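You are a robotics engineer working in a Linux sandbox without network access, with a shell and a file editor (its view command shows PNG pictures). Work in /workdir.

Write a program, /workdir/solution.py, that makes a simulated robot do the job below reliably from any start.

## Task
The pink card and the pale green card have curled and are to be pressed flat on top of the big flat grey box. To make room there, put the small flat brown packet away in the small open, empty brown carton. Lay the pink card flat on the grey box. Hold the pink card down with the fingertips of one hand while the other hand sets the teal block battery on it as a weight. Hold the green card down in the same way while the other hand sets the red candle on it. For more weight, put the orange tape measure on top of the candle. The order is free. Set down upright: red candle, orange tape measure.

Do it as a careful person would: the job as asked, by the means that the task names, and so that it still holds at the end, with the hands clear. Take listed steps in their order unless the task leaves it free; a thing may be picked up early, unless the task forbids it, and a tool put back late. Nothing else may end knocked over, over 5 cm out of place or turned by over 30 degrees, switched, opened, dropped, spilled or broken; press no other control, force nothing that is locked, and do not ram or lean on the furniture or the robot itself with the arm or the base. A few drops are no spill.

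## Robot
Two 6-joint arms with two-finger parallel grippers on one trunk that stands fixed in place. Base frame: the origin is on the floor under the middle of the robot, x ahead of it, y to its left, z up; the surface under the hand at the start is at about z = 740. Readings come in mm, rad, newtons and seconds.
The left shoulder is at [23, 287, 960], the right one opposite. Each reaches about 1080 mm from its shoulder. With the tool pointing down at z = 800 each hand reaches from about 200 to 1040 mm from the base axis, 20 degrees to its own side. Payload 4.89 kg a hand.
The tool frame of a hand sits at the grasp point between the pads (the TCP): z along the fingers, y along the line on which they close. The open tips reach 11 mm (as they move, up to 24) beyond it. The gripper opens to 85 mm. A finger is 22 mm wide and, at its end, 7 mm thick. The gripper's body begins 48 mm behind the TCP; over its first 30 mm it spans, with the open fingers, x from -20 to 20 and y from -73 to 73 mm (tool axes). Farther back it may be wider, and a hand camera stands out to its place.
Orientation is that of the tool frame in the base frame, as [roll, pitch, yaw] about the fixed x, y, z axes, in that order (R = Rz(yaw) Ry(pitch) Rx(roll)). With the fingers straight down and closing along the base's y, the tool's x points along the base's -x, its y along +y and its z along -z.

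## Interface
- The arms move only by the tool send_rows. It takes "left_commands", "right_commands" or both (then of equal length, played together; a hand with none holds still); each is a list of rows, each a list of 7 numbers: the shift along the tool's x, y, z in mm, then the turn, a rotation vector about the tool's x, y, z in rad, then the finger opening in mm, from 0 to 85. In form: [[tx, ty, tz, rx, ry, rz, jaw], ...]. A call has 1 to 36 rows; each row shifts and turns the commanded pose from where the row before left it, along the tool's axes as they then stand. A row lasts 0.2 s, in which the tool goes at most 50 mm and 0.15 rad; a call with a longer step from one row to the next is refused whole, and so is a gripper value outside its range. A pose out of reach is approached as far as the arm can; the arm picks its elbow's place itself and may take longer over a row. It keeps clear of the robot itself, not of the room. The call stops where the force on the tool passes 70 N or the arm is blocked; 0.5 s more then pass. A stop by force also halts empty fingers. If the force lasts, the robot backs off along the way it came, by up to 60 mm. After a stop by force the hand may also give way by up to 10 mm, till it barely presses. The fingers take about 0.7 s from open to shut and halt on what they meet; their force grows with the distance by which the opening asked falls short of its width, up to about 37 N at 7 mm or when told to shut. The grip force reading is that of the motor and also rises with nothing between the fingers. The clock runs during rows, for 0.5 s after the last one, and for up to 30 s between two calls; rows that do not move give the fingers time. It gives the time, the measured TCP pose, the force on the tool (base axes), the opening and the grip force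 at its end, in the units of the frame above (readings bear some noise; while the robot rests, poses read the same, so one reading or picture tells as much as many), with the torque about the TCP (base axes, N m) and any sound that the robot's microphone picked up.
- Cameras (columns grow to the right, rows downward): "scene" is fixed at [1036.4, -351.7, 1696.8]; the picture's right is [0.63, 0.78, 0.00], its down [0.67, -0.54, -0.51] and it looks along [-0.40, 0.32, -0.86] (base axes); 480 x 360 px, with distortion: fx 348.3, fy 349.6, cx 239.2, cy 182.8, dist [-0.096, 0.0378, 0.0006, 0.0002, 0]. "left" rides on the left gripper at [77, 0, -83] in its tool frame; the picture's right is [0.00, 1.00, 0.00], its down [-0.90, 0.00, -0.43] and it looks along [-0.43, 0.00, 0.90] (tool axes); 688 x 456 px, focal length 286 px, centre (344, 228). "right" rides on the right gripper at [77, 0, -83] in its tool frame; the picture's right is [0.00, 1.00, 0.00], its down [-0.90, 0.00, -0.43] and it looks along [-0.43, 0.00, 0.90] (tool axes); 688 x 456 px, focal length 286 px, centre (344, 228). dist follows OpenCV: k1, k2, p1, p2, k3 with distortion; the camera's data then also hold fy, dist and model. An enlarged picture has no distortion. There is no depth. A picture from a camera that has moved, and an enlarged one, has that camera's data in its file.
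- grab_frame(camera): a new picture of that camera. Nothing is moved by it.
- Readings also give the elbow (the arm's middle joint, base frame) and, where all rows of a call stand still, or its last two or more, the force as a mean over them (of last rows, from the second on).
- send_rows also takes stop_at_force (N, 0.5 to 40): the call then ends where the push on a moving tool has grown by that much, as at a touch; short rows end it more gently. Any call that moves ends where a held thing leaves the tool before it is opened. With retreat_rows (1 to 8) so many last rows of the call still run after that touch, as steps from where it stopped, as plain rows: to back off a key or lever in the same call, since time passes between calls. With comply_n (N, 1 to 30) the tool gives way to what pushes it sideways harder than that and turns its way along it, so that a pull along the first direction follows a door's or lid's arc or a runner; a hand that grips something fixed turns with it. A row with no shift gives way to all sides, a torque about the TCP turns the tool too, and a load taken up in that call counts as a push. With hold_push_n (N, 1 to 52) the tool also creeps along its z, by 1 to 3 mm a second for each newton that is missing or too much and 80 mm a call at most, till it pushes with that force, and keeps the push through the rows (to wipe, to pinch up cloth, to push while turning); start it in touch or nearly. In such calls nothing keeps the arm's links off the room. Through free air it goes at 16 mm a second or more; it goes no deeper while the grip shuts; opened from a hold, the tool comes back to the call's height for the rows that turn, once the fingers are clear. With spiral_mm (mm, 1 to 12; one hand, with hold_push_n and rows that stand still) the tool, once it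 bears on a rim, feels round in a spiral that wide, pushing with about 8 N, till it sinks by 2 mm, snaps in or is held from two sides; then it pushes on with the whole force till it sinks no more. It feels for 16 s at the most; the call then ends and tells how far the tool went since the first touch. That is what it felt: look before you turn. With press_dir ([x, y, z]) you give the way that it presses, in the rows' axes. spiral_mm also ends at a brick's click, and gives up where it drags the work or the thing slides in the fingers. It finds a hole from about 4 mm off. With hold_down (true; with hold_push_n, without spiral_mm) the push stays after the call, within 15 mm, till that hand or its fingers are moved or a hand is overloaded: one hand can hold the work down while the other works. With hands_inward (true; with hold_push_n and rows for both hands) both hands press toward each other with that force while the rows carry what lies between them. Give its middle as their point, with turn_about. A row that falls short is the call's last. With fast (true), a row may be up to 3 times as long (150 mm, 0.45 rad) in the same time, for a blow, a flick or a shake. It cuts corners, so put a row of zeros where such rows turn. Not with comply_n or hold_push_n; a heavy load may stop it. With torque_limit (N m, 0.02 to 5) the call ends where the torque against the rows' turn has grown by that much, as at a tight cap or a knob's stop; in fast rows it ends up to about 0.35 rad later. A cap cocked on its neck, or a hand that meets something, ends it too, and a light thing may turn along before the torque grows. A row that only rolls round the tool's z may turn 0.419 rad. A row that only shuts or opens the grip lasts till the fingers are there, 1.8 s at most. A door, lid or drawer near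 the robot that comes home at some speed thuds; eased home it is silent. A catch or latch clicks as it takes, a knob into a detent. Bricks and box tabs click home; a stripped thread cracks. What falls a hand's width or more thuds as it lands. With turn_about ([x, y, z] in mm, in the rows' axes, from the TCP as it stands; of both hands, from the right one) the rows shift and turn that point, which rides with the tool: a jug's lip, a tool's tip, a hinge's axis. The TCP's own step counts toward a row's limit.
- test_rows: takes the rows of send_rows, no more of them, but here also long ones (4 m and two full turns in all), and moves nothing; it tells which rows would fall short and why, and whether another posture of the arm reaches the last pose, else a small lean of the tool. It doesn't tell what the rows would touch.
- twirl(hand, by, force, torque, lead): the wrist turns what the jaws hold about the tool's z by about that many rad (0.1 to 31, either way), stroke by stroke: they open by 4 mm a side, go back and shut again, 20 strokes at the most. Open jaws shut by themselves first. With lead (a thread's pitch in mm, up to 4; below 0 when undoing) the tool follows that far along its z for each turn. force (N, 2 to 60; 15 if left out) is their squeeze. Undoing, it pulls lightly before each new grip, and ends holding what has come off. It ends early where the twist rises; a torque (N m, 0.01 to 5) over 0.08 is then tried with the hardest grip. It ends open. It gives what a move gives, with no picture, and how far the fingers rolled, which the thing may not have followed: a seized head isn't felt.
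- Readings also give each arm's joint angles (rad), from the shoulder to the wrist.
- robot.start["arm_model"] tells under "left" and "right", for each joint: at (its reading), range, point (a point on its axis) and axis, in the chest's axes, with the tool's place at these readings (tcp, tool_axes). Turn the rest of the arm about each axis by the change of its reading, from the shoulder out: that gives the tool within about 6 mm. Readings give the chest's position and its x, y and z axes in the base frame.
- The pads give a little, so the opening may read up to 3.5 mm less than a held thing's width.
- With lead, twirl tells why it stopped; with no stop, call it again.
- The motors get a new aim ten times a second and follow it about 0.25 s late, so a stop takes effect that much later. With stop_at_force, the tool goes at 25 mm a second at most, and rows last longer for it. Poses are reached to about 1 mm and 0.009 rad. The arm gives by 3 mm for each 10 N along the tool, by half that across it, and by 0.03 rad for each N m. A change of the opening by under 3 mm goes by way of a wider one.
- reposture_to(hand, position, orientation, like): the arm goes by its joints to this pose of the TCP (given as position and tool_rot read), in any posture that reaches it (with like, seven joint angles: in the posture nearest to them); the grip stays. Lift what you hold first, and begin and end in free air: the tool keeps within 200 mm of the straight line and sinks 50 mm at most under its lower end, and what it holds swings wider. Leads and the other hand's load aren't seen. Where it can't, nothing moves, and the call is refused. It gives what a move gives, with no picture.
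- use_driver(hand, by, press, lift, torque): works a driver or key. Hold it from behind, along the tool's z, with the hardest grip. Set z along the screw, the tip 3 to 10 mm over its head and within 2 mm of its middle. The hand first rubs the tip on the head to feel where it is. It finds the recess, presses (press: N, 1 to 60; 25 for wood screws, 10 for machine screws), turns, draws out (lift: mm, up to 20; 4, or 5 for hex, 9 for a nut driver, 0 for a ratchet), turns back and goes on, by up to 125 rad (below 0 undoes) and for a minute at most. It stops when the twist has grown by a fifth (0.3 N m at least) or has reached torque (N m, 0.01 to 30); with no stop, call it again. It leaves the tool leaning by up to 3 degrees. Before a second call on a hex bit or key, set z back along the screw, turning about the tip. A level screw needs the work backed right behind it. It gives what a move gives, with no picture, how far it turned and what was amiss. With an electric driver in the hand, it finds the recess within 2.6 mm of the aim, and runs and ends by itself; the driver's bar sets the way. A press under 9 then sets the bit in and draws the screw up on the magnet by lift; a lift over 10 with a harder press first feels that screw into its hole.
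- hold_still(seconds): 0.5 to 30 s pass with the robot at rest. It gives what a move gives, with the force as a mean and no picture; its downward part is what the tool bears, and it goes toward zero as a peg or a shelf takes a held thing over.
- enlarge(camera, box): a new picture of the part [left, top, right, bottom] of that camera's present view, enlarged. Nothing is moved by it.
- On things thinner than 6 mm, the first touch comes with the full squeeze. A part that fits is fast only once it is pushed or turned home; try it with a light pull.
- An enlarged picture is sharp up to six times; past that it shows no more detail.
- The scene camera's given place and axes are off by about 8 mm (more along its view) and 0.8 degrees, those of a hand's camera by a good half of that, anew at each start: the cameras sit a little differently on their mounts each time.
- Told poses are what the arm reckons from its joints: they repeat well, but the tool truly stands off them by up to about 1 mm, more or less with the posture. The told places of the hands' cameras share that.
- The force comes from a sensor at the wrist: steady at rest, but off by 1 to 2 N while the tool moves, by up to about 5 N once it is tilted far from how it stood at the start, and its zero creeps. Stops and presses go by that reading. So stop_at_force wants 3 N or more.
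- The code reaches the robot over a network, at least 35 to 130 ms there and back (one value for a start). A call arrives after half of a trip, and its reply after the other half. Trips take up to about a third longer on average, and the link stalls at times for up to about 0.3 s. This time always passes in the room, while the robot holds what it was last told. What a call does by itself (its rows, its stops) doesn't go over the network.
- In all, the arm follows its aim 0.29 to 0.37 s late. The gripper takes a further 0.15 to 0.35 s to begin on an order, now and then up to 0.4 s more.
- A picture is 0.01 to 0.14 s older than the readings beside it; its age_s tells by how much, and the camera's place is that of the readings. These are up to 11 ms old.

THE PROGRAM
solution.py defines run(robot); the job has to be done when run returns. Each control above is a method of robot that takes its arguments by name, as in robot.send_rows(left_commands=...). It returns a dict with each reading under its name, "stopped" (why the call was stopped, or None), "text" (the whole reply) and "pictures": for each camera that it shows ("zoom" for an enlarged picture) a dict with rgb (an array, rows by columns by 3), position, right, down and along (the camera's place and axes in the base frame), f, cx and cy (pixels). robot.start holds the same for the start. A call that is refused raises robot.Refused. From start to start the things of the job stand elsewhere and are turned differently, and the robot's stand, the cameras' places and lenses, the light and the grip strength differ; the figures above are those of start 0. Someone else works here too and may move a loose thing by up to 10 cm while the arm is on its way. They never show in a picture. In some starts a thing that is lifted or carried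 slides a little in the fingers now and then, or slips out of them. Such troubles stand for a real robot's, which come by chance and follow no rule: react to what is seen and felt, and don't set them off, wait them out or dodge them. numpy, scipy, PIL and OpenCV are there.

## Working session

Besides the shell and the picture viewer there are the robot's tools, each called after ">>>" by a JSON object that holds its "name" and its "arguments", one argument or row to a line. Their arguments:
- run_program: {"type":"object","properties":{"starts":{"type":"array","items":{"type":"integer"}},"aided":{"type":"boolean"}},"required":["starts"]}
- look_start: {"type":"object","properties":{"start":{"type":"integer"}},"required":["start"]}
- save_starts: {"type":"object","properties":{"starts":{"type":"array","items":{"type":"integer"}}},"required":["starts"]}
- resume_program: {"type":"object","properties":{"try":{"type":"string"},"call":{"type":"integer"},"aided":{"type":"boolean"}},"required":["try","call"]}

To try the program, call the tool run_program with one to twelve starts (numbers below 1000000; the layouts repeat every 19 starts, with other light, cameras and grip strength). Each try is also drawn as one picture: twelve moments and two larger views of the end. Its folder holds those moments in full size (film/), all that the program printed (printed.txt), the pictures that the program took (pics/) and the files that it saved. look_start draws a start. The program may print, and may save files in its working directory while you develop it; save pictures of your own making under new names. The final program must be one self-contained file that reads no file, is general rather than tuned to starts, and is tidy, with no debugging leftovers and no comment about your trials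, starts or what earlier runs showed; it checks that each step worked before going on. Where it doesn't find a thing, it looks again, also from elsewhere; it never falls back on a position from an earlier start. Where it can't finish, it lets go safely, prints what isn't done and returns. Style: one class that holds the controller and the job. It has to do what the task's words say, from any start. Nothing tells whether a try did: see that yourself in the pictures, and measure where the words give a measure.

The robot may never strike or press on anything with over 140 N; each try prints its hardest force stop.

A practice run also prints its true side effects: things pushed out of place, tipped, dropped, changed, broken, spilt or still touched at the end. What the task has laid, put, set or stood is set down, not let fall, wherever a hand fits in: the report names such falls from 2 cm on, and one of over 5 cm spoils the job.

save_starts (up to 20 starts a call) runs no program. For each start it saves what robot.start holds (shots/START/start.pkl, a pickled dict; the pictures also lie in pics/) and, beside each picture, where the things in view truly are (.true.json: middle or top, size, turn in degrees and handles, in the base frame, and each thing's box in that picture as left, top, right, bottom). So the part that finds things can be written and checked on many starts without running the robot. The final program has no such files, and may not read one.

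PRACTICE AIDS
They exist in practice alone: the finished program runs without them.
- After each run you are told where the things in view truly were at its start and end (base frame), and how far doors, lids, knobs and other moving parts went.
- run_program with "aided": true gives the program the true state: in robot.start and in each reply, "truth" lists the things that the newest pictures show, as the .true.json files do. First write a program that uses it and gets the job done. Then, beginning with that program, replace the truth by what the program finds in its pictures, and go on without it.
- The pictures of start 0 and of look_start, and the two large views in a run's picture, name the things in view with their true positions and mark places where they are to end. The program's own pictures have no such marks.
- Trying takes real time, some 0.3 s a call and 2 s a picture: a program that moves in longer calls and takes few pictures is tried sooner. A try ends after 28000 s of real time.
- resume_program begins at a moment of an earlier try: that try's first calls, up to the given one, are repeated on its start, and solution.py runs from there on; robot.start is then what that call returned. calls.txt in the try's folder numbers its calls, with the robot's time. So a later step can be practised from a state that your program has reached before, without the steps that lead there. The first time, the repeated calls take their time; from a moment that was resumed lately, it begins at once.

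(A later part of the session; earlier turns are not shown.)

View /workdir/dev/a.png

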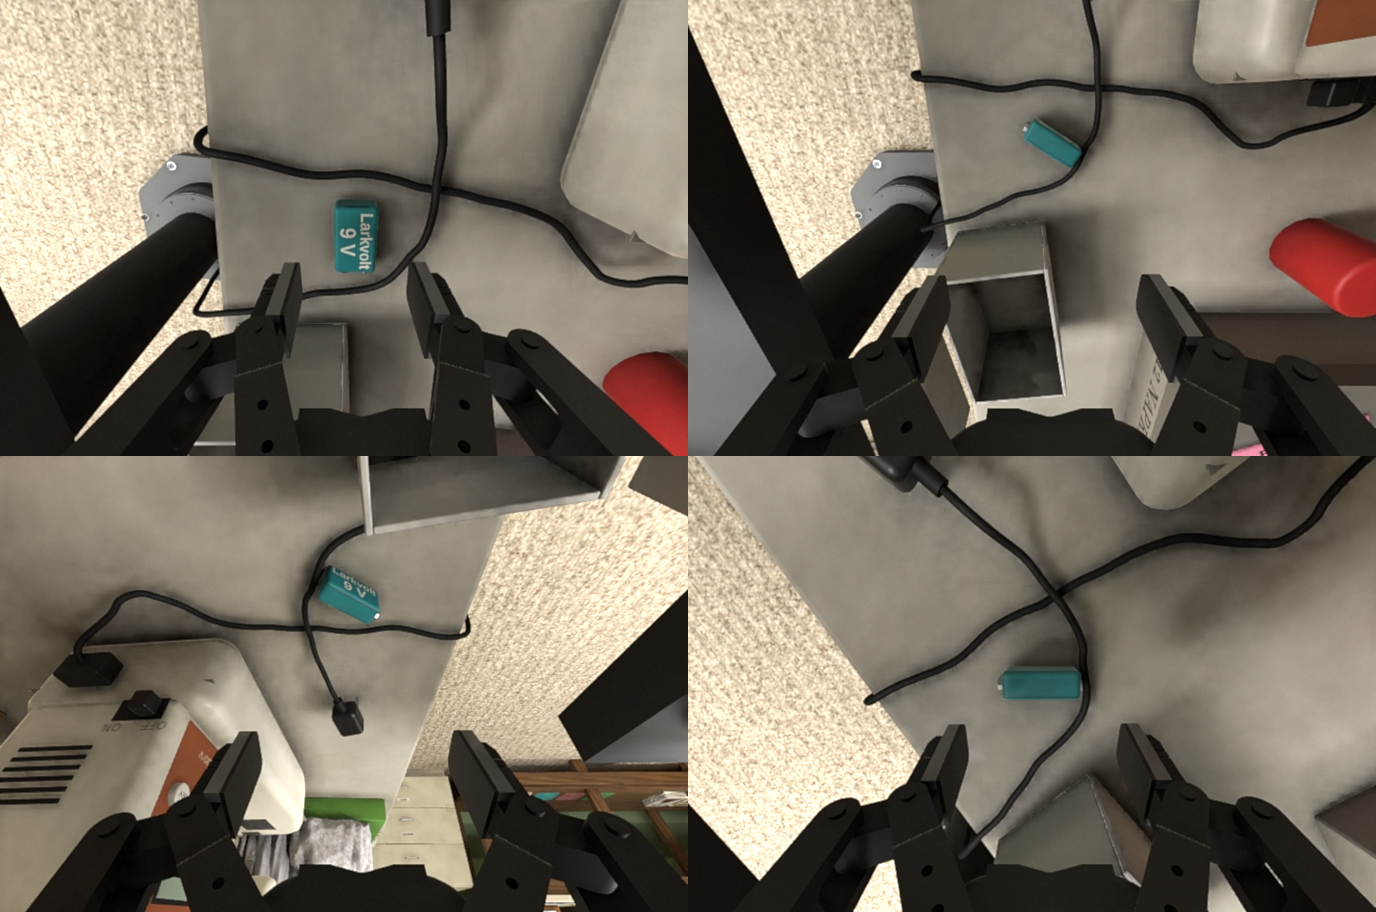

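```bash
cd /workdir/dev; sed -n 1,470p core.py
```

```text
"""Presses two cards flat on the grey box under weights, after clearing the box.

Lengths are in mm, angles in rad, poses are 4 x 4 matrices in the base frame.
"""
from functools import cache, partial
from itertools import islice, product
from operator import itemgetter

import cv2
import numpy as np
from scipy import ndimage
from scipy.optimize import least_squares
from scipy.sparse import coo_matrix
from scipy.sparse.csgraph import dijkstra
from scipy.spatial import cKDTree
from scipy.spatial.transform import Rotation

inv, norm, deg = np.linalg.inv, np.linalg.norm, np.radians
COST = itemgetter(0)

# The robot: link lengths, the stand, and the balls (x, y, z, radius) that enclose each link.
SIDE = {"left": 1, "right": -1}
OTHER = {"left": "right", "right": "left"}
SHOULDER = np.array([60.0, 420.0, 960.0])
UPPER_ARM, FOREARM, WRIST_OFFSET, WRIST, HAND = 425.0, 392.0, 134.0, 100.0, 242.0
STAND = [((40, 0, 760), (240, 1100, 76)), ((10, 0, 1300), (50, 50, 1100))]
SHOULDER_BALLS = [(0, 0, -110, 68), (0, 0, -50, 62), (0, 0, 5, 64), (0, -70, 0, 62), (0, -150, 0, 64)]
UPPER_BALLS = [(0, -138, z, 50) for z in range(70, 400, 71)] + [(0, -150, 425, 64), (0, -70, 425, 60)]
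FORE_BALLS = ([(0, -7, 0, 60)] + [(0, -7, z, 56 - z / 56) for z in range(56, 350, 56)]
              + [(0, -7, 392, 60), (0, 12, 392, 46), (0, -30, 392, 45), (0, -80, 392, 43)])
WRIST_BALLS = [(-18, 0, 0, 46), (45, 0, 0, 44)]
HAND_BALLS = [(0, 0, -260, 46), (0, 0, -212, 44), (0, 0, -165, 44), (0, 0, -120, 44),
              (0, 18, -76, 24), (0, -18, -76, 24), (52, 0, -108, 14), (82, 0, -94, 23)]
SHOULDER_END, UPPER_END, FORE_END, ARM, FINGERS = np.cumsum(
    [len(part) for part in (SHOULDER_BALLS, UPPER_BALLS, FORE_BALLS, WRIST_BALLS, HAND_BALLS)])
PADS = 12
TIGHTEST_ELBOW, TIGHTEST_WRIST = 2.77, 2.5
FINGER_HALF_WIDTH = 11.0
CAMERA = np.array([77.0, 0.0, -83.0])
DOWN = np.diag([-1.0, 1.0, -1.0, 1.0])

# The things: size (long, across, high), corner radius, and ranges of hue, saturation and brightness.
TABLE = 740.0
BOX, CARTON, WALL = np.array([300.0, 260.0, 90.0]), np.array([200.0, 110.0, 100.0]), 4.0
BOX_TOP, CARTON_RIM = TABLE + BOX[2], TABLE + CARTON[2]
THINGS = {
    "packet": dict(size=(105, 60, 18), round=0, colour=((20, 40), (0.22, 0.60), (0.55, 9))),
    "pink card": dict(size=(127, 76, 2), round=0, colour=((-110, -12), (0.16, 0.60), (0.50, 9))),
    "green card": dict(size=(127, 76, 1), round=0, colour=((110, 200), (0.06, 0.24), (0.50, 9))),
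    "battery": dict(size=(45, 26, 17), round=2, colour=((168, 212), (0.22, 1), (0.25, 9))),
    "candle": dict(size=(60, 60, 70), round=2, colour=((-20, 12), (0.42, 1), (0.15, 9))),
    "tape measure": dict(size=(60, 35, 68), round=11, colour=((18, 42), (0.60, 1), (0.38, 9))),
}
CARDBOARD, CARTON_INSIDE = ((5, 44), (0.38, 1), (0.02, 9)), ((12, 44), (0.50, 1), (0.06, 0.55))
SHADED_PACKET = ((20, 40), (0.40, 0.75), (0.12, 0.6))
BASES = {"battery": "pink card", "candle": "green card", "tape measure": "candle"}
RIM_POINTS = 48
TRIES = 6
DARING = (1.0, 1.3, 1.7, 2.2)

# Where a hand looks from to map the table: x, y to its own side, z, forward tilt and turn in degrees.
SURVEY = [(450, 220, 1290, -15, 0), (360, 290, 1320, -10, -20), (460, 370, 1290, -15, 15),
          (380, 460, 1320, -5, -10), (480, 550, 1300, -5, 10), (590, 540, 1320, 15, 0),
          (710, 470, 1300, 25, -20), (620, 380, 1320, 20, 10), (740, 290, 1300, 25, -10),
          (620, 210, 1300, 10, -25)]
MAP_ORIGIN, MAP_SHAPE, MAP_CELL = np.array([200.0, -1200.0, 740.0]), (144, 300, 70), 8.0


def shift(x=0.0, y=0.0, z=0.0):
    """Pure shifts; the arguments may be arrays."""
    offset = np.stack(np.broadcast_arrays(x, y, z), -1)
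    pose = np.zeros(offset.shape[:-1] + (4, 4)) + np.eye(4)
    pose[..., :3, 3] = offset
    return pose


def turn(axis, angle):
    """Pure turns about axis 0, 1 or 2; the angle may be an array."""
    pose = np.zeros(np.shape(angle) + (4, 4)) + np.eye(4)
    i, j = (axis + 1) % 3, (axis + 2) % 3
    pose[..., i, i] = pose[..., j, j] = np.cos(angle)
    pose[..., j, i], pose[..., i, j] = np.sin(angle), -np.sin(angle)
    return pose


def screw(six):
    """The pose given by a shift and a rotation vector."""
    pose = shift(*six[:3])
    pose[:3, :3] = Rotation.from_rotvec(six[3:]).as_matrix()
    return pose


def pointing(yaw, tilt):
    """Tool axes with a level closing line and the fingers tilted from straight down toward yaw."""
    return turn(2, yaw) @ turn(1, -np.asarray(tilt)) @ DOWN


def place(pose, points):
    """Points given in the frame of a pose (or of many poses), in the base frame."""
    return np.asarray(points) @ np.swapaxes(pose[..., :3, :3], -1, -2) + pose[..., None, :3, 3]


def combinations(*values):
    """Every combination of the values, as one flat array for each argument."""
    return [a.ravel() for a in np.meshgrid(*values, indexing="ij")]


def box_distance(points, pose, size):
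    """Signed distance from points to a box."""
    beyond = np.abs((points - pose[:3, 3]) @ pose[:3, :3]) - np.asarray(size) / 2
    return norm(np.maximum(beyond, 0), axis=-1) + np.minimum(beyond.max(-1), 0)


def ball_distance(balls, others):
    """For each ball, the gap to the nearest of the others."""
    a, b = balls[..., :3], np.swapaxes(others, -1, -2)
    squared = (a * a).sum(-1, keepdims=True) - 2 * a @ b[..., :3, :] + (b[..., :3, :] ** 2).sum(-2, keepdims=True)
    return (np.sqrt(np.maximum(squared, 0)) - b[..., 3:, :]).min(-1) - balls[..., 3]


def screened(eye, points, solids):
    """Which points are hidden from an eye by one of the boxes."""
    poses, sizes = (np.array(part, float) for part in zip(*solids))
    start = place(inv(poses), [eye])
    way, half = place(inv(poses), points) - start + 1e-9, sizes[:, None] / 2 + 2
    faces = np.array([-half - start, half - start]) / way
    enter, leave = faces.min(0).max(-1), faces.max(0).min(-1)
    return ((enter < leave) & (leave > 0) & (enter < 1 - 10 / norm(way, axis=-1))).any(0)


def bulky(balls):
    """An arm's balls with the wide berth that the robot gives its elbow."""
    balls = balls.copy()
    balls[..., UPPER_END - 2:UPPER_END + 1, 3] += 25
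    return balls


def fingertip(gap):
    """How far the fingertips reach beyond the TCP at an opening."""
    return np.sqrt(57.15 ** 2 - (gap / 2 - 4.9) ** 2) - 32.6


def way_in(name):
    """How far the tool goes along the fingers as it comes to a thing or leaves it."""
    return 39 + 0.55 * THINGS[name]["size"][2]


@cache
def corners(name):
    """Points whose convex hull is the thing, in its own frame."""
    half, radius = np.array(THINGS[name]["size"]) / 2, THINGS[name]["round"]
    if name == "candle":
        angle, z = combinations(np.arange(24) * np.pi / 12, [1 - half[2], half[2] - 1])
        return np.stack([half[0] * np.cos(angle), half[0] * np.sin(angle), z], -1)
    signs = np.array(list(product((-1, 1), repeat=3)))
    if not radius:
        return signs * half
    outward = np.array(list(product((0, 1), repeat=3))[1:])
    return (signs[:, None] * (half - radius + radius * outward / norm(outward, axis=1)[:, None])).reshape(-1, 3)


def lattice(name):
    """Five by five by five points that fill a thing, in its own frame."""
    return np.transpose(combinations(*[np.linspace(-0.5, 0.5, 5)] * 3)) * THINGS[name]["size"]


def stance(name, pose):
    """For a thing that rests on any of its sides: level axes in its own frame, and its size along them."""
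    up = 2 if name == "packet" else np.abs(pose[2, :3]).argmax()
    level = np.eye(4)[:, [(up + 1) % 3, (up + 2) % 3, up, 3]] @ np.diag([1, *[np.sign(pose[2, up])] * 2, 1])
    return level, np.abs(THINGS[name]["size"] @ level[:3, :3])


class CardPresser:
    """Controls both arms and does the job. A step that goes wrong raises RuntimeError."""

    def __init__(self, robot):
        self.robot = robot
        self.reading = dict(robot.start)
        self.limits = {hand: np.delete(robot.start["arm_model"][hand]["range"], 2, axis=0) for hand in SIDE}
        for limits in self.limits.values():
            limits[2, 1], limits[4] = TIGHTEST_ELBOW, (-TIGHTEST_WRIST, TIGHTEST_WRIST)
        self.snags = {hand: [] for hand in SIDE}
        self.jaw = {hand: 85.0 for hand in SIDE}
        self.held = {hand: None for hand in SIDE}
        self.mount = {hand: np.eye(4) for hand in SIDE}
        self.white = {}
        self.at = {}
        self.origin = {}
        self.box = self.carton = self.clutter = self.litter = None
        self.walls = []
        self.centre = np.array([450.0, 0.0])
        self.front, self.edge = 300.0, 0.0
        self.rounds = 0
        self.daring = 1.0
        self.done = set()

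    # ---------------------------------------------------------------- the arms' geometry

    def tool(self, hand):
        pose = shift(*self.reading[hand + "_position"])
        pose[:3, :3] = Rotation.from_euler("xyz", self.reading[hand + "_tool_rot"]).as_matrix()
        return pose

    def joints(self, hand):
        return np.delete(self.reading[hand + "_joint angles"], 2)

    def gap(self, hand):
        return float(np.clip(self.reading[hand + "_finger_gap"], 0, 85))

    @staticmethod
    def links(hand, q):
        """Poses of the shoulder, upper arm, forearm, wrist and tool."""
        side, q = SIDE[hand], np.moveaxis(q, -1, 0)
        shoulder = shift(*SHOULDER * (1, side, 1)) @ turn(2, -side * q[0])
        upper = shoulder @ turn(1, q[1])
        fore = upper @ shift(z=UPPER_ARM) @ turn(1, q[2])
        wrist = fore @ shift(0, -side * WRIST_OFFSET, FOREARM) @ turn(1, -q[3])
        flange = wrist @ shift(WRIST) @ turn(0, side * (q[4] - np.pi / 2)) @ turn(2, side * q[5])
        return shoulder, upper, fore, wrist, flange @ DOWN @ shift(z=HAND)

    @staticmethod
    def solve(hand, pose, flip=1):
        """Joint angles for tool poses, with the wrist bent one way (flip 1) or the other (-1); NaN out of reach."""
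        side = SIDE[hand]
        x, y, z = np.moveaxis(pose[..., :3, 3] - HAND * pose[..., :3, 2] - SHOULDER * (1, side, 1), -1, 0)
        with np.errstate(invalid="ignore"):
            heading = np.arctan2(y, x) + side * np.arcsin(WRIST_OFFSET / np.hypot(x, y))
            m = turn(2, -heading) @ pose @ DOWN
            pitch = np.arctan2(flip * m[..., 0, 2], flip * m[..., 2, 2])
            out = np.sqrt(x * x + y * y - WRIST_OFFSET ** 2) - WRIST * np.cos(pitch)
            up = z + WRIST * np.sin(pitch)
            elbow = np.arccos((out ** 2 + up ** 2 - UPPER_ARM ** 2 - FOREARM ** 2) / (2 * UPPER_ARM * FOREARM))
            lift = np.arctan2(out, up) - np.arctan2(FOREARM * np.sin(elbow), UPPER_ARM + FOREARM * np.cos(elbow))
            return np.stack([-side * heading, lift, elbow, (lift + elbow - pitch + 1.3) % (2 * np.pi) - 1.3,
                             flip * np.arccos(side * m[..., 1, 2]),
                             side * np.arctan2(flip * m[..., 1, 0], flip * m[..., 1, 1])], -1)

    @staticmethod
    def finger_balls(gap):
        """Balls round the finger linkages and, last, the pads, in the tool frame."""
        half, tip = gap / 2, fingertip(gap)
        swing = 0.718 - np.arcsin((half - 4.9) / 57.15)
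        knuckle = np.array([0, 30.6 + 31.7 * np.cos(swing - 0.12), -84 + 31.7 * np.sin(swing - 0.12), 10])
        joint = np.array([0, half + 26, tip - 50, 11])
        links = [knuckle, (2 * knuckle + joint) / 3, (knuckle + 2 * joint) / 3, joint]
        links += [(x, half + 8, tip - 46, 10) for x in (-10, 10)]
        links += [(x, half / 2 + 10, tip / 2 - 62, 10) for x in (-10, 10)]
        pads = [(x * (11 - r), half + r, tip - back, r) for x in (-1, 1) for back, r in ((4, 4), (16, 7), (30, 7))]
        return np.vstack([np.array(part) * (1, side, 1, 1) for part in (links, pads) for side in (-1, 1)])

    def balls(self, hand, q=None, gap=None):
        """Balls that enclose an arm, for one posture or many; by default as it stands."""
        frames = self.links(hand, self.joints(hand) if q is None else q)
        gripper = np.vstack([HAND_BALLS, self.finger_balls(self.gap(hand) if gap is None else gap)])
        parts = [np.array(part) * (1, SIDE[hand], 1, 1)
                 for part in (SHOULDER_BALLS, UPPER_BALLS, FORE_BALLS, WRIST_BALLS, gripper)]
        centres = np.concatenate([place(frame, part[:, :3]) for frame, part in zip(frames, parts)], -2)
        radii = np.broadcast_to(np.vstack(parts)[:, 3:], centres.shape[:-1] + (1,))
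        return np.concatenate([centres, radii], -1)

    def loads(self):
        """Poses of the things in the hands."""
        return {load[0]: self.tool(hand) @ inv(load[1]) for hand, load in self.held.items() if load}

    def load_balls(self, hand, q=None):
        """Balls on the outline of what the hand holds."""
        name, grasp = self.held[hand]
        points = np.array(list(product((-0.47, 0, 0.47), repeat=3))) * THINGS[name]["size"]
        centres = place(self.links(hand, self.joints(hand) if q is None else q)[-1] @ inv(grasp), points)
        return np.concatenate([centres, np.full(centres.shape[:-1] + (1,), 4.0)], -1)

    def body(self, hand):
        """Balls round an arm as it stands, with its load."""
        return np.vstack([bulky(self.balls(hand))] + ([self.load_balls(hand)] if self.held[hand] else []))

    # ---------------------------------------------------------------- clearance

    def solids(self, things):
        """Poses and sizes of all that has a known shape."""
        box = [] if self.box is None else [(self.box @ shift(z=-BOX[2] / 2), BOX)]
        return (box + [(shift(*middle), size) for middle, size in STAND]
                + [(self.carton @ pose, size) for pose, size in self.walls]
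                + [(pose, THINGS[name]["size"]) for name, pose in things.items()])

    def without(self, name):
        return {other: pose for other, pose in self.at.items() if other != name}

    def room(self, balls, things=None):
        """Gaps from balls to the mapped clutter, and to the surfaces whose shape is known.

        Tall clutter counts as taller still, since thin parts on its top escape the map.
        """
        points, radii = balls[..., :3], balls[..., 3]
        cells = np.moveaxis((points - MAP_ORIGIN) / MAP_CELL, -1, 0)
        cells[2] -= np.interp(points[..., 2] - TABLE, (220, 300), (0, 40 / self.daring ** 2)) / MAP_CELL
        clutter = ndimage.map_coordinates(self.clutter, cells, order=1, mode="nearest")
        above, beyond = points[..., 2] - TABLE, np.maximum(self.edge - points[..., 0], 0)
        known = np.where(beyond > 0, np.minimum(np.hypot(beyond, np.maximum(above, 0)), above + 60), above)
        for pose, size in self.solids(self.at if things is None else things):
            near = (np.abs(points - pose[:3, 3]) < np.abs(pose[:3, :3]) @ size / 2 + 110).all(-1)
            known[near] = np.minimum(known[near], box_distance(points[near], pose, size))
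        return clutter - radii, known - radii

    def self_room(self, hand, q):
        """How much farther than the robot demands the wrist and the open hand stay from their own arm and shoulder."""
        balls = self.balls(hand, q, 85.0)
        outer = balls[:, FORE_END - 3:]
        return np.min([ball_distance(outer, balls[:, :SHOULDER_END]).min(1) - 38,
                       ball_distance(outer, balls[:, SHOULDER_END:UPPER_END]).min(1) - 30,
                       ball_distance(balls[:, ARM + 2:FINGERS], balls[:, UPPER_END:FORE_END - 4]).min(1) - 18,
                       norm(balls[:, ARM, :2] - SHOULDER[:2] * (1, SIDE[hand]), axis=1) - WRIST_OFFSET - 35], 0)

    def risk(self, hand, q, gap, things=None, others=None, touch=False, spare=0.0, loaded=False):
        """How near each posture comes to anything: near 0 is roomy, 1 is tight.

        With touch the pads are meant to meet something; spare widens the margins.
        """
        balls, terms = self.balls(hand, q, gap)[:, :-PADS if touch else None], [-self.self_room(hand, q)[:, None] / 3]
        if loaded:
            load = self.load_balls(hand, q)
            terms.append((20 - ball_distance(load, balls[:, :FORE_END]).min(1, keepdims=True)) / 8)
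            balls = np.hstack([balls, load])
        if others is not None:
            terms.append((18 + spare / 2 - ball_distance(bulky(balls), others).min(1, keepdims=True)) / 10)
        moving = balls[:, SHOULDER_END + 2:]
        size = np.clip(moving[0, :, 3], 4, 45)
        clutter, known = self.room(moving, things)
        terms += [(size / 8 + spare - clutter) / (6 + size / 3) + np.maximum(-3 - clutter, 0) / 5,
                  (np.minimum(0.75 * size - 4.5, 10) + spare - known) / (0.6 + size / 4)]
        return np.exp(np.minimum(3 * np.hstack(terms), 60)).sum(1) ** (1 / 3)

    def wariness(self, hand, q):
        """A cost for postures like those in which the arm has been stopped."""
        return sum((8 * np.exp(-np.abs(q - snag).sum(-1) / 0.5) for snag in self.snags[hand]), np.zeros(q.shape[:-1]))

    def rate(self, hand, poses, gap, penalty=0.0, after=None, haste=0.04, **how):
        """Rates runs of tool poses (step, option) that follow on a posture, each with the wrist bent both ways.

        Haste is the cost of each rad to go. Returns the usable runs, best first, as (cost, option, postures).
        """
        penalty = np.broadcast_to(penalty, poses.shape[1])
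        options = np.flatnonzero(penalty < np.inf)
        q = np.concatenate([self.solve(hand, poses[:, options], flip) for flip in (1, -1)], 1)
        options = np.tile(options, 2)
        low, high = self.limits[hand].T
        slack = np.minimum(q - low, high - q)
        slack[..., 2] = np.minimum(slack[..., 2], q[..., 2] - 0.2)
        slack[..., 4] = np.minimum(slack[..., 4], np.abs(q[..., 4]) - 0.25)
        slack = slack.min((0, 2))
        usable = np.flatnonzero((slack > 0.05) & (np.ptp(q, axis=0).max(-1) < 1.2))
        after = self.joints(hand) if after is None else after
        cost = (penalty[options] + 0.6 * np.exp(-slack / 0.15) + haste * np.abs(q[0] - after).sum(-1)
                + 0.3 * (q[0, :, 4] < 0) + 0.4 * (q[0, :, 4] * after[4] < 0) + np.maximum(q[0, :, 0] - 0.5, 0))
        worst = np.zeros(len(cost))
        for step in q[::-1]:
            if len(usable):
                worst[usable] = np.maximum(worst[usable], self.risk(hand, step[usable], gap, **how))
                usable = usable[worst[usable] < 1.5 * self.daring]
        cost += 2 * worst * (1 + worst) + self.wariness(hand, q).max(0)
        return [(cost[i], options[i], q[:, i]) for i in usable[np.argsort(cost[usable])]]

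    # ---------------------------------------------------------------- moving

    def rows(self, hand, poses):
        steps = inv(np.concatenate([self.tool(hand)[None], poses[:-1]])) @ poses
        return np.c_[steps[:, :3, 3], Rotation.from_matrix(steps[:, :3, :3]).as_rotvec(),
                     np.full(len(steps), self.jaw[hand])]

    def send(self, paths, **options):
        """Moves the hands through the poses given for each; returns why it was stopped, or None."""
        for first in range(0, len(next(iter(paths.values()))), 35):
            part = {hand: poses[max(first - 1, 0):first + 35] for hand, poses in paths.items()}
            lengths = {hand: norm(poses[-1, :3, 3] - self.tool(hand)[:3, 3]) for hand, poses in part.items()}
            reply = self.robot.send_rows(**{hand + "_commands": self.rows(hand, poses).tolist()
                                            for hand, poses in part.items()}, **options)
            self.reading.update(reply)
            for hand in SIDE:
                self.check_load(hand, part.get(hand, self.tool(hand)[None]))
            if reply["stopped"]:
                return reply["stopped"]
            for hand, poses in part.items():
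                if norm(poses[-1, :3, 3] - self.tool(hand)[:3, 3]) > 6 + 0.02 * lengths[hand]:
                    self.snag(hand, "it fell short")
        return None

    def snag(self, hand, reason):
        """Notes the posture in which an arm did not get on, and gives the step up."""
        self.snags[hand].append(self.joints(hand))
        raise RuntimeError(f"the {hand} arm did not arrive: {reason}")

    def gripping(self, hand):
        return self.gap(hand) > self.jaw[hand] + 1.2

    def check_load(self, hand, path):
        """Notices a thing that has left the fingers, and takes it to lie under where they were a second before.

        A packet lost over the carton counts as being in it unless it turns up elsewhere.
        """
        if self.held[hand] and not self.gripping(hand):
            (name, grasp), reached = self.held[hand], norm(path - self.tool(hand), axis=(1, 2)).argmin()
            spot = (path[max(reached - 6, 0)] @ inv(grasp))[:3, 3]
            level = BOX_TOP if self.on_box(spot) else TABLE
            self.at[name], self.held[hand] = shift(*spot[:2], level + THINGS[name]["size"][2] / 2), None
            if name == "packet" and self.in_carton(margin=60.0):
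                self.done.add(name)
            self.set_jaw(hand, self.jaw[hand] + 15)
            raise RuntimeError(f"the {name} slipped out of the fingers")

    def line(self, hand, goal, step=25.0, **options):
        """Moves the tool straight to a pose; returns why it was stopped, or None."""
        start = self.tool(hand)
        way = goal[:3, 3] - start[:3, 3]
        spin = Rotation.from_matrix(start[:3, :3].T @ goal[:3, :3]).as_rotvec()
        count = int(max(norm(way) / step, norm(spin) / 0.08)) + 1
        poses = [shift(*way * k) @ start @ screw(np.r_[0, 0, 0, spin * k]) for k in np.arange(1, count + 1) / count]
        return self.send({hand: np.array(poses)}, **options)

    def reach(self, hand, goal, step=25.0):
        """A straight move that has to arrive."""
        stopped = self.line(hand, goal, step)
        if stopped:
            self.snag(hand, stopped)

    def set_jaw(self, hand, opening):
        self.jaw[hand] = float(np.clip(opening, 0, 85))
        return self.send({hand: self.tool(hand)[None]})

    def sample(self, hand, route, step):
        """Postures along straight stretches in joint space, no more than a row apart."""
        dense = np.vstack([np.linspace(a, b, 80) for a, b in zip(route, route[1:])])
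        poses = self.links(hand, dense)[-1]
        moves = inv(poses[:-1]) @ poses[1:]
        effort = np.max([norm(moves[:, :3, 3], axis=1) / step,
                         Rotation.from_matrix(moves[:, :3, :3]).magnitude() / (0.003 * step),
                         np.abs(np.diff(dense, axis=0)).max(1) / (0.004 * step)], 0)
        along = np.r_[0, np.cumsum(effort + 1e-9)]
        marks = np.linspace(0, along[-1], int(along[-1]) + 2)
        return np.stack([np.interp(marks, along, column) for column in dense.T], -1)

    def price(self, hand, start, end, joining=True):
        """The cost of a straight stretch in joint space.

        It may be tight only while it leads out of a tight start or, when joining, into a tight end.
        A wrist that passes straight gets more room, and a load is kept over the table, low but well clear of things.
        """
        q, loaded = self.sample(hand, [start, end], 20.0), bool(self.held[hand])
        gap = max(self.gap(hand), 0 if loaded else self.jaw[hand])
        spare = 7 + 35 * np.exp(-(q[:, 4:5] / 0.25) ** 2)
        risks = self.risk(hand, q, gap, others=self.body(OTHER[hand]), spare=spare, loaded=loaded)
        allowed = np.maximum(np.minimum.accumulate(risks), joining * np.minimum.accumulate(risks[::-1])[::-1])
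        if (risks > np.maximum(1.15 * allowed, 1)).any():
            return np.inf
        costs = 1 + 10 * np.minimum(risks, 2) ** 2 + 10 * self.wariness(hand, q)
        costs += np.maximum(self.links(hand, q)[-1][:, 2, 3] - 1350, 0) / 30
        if loaded:
            load = self.load_balls(hand, q)
            x, _, z = load[..., :3].mean(1).T
            costs += np.maximum(z - BOX_TOP, 0) / 20 + np.maximum(self.front - x, 0) / 4
            costs += 60 * np.exp(-np.min(self.room(load), (0, 2)) / 15)
        return costs.sum()

    def detours(self, hand, q):
        """Postures with the tool drawn back, lifted, drawn in or swung up from this one."""
        pose, (low, high) = self.links(hand, q)[-1], self.limits[hand].T
        inward = SHOULDER[:2] * (1, SIDE[hand]) - pose[:2, 3]
        back, up = combinations([0, 0.25], [35, 70, 105, 160, 240, 340])
        poses = np.vstack([shift(*np.outer(inward, back), up) @ pose, pose @ shift(z=[-60])])
        postures = [*self.solve(hand, poses, np.sign(q[4])), *(q - (0, k, 0, k, 0, 0) for k in (0.3, 0.7))]
        return [p for p in postures if np.all((low < p) & (p < high)) and np.abs(p - q).max() < 1.5]
```

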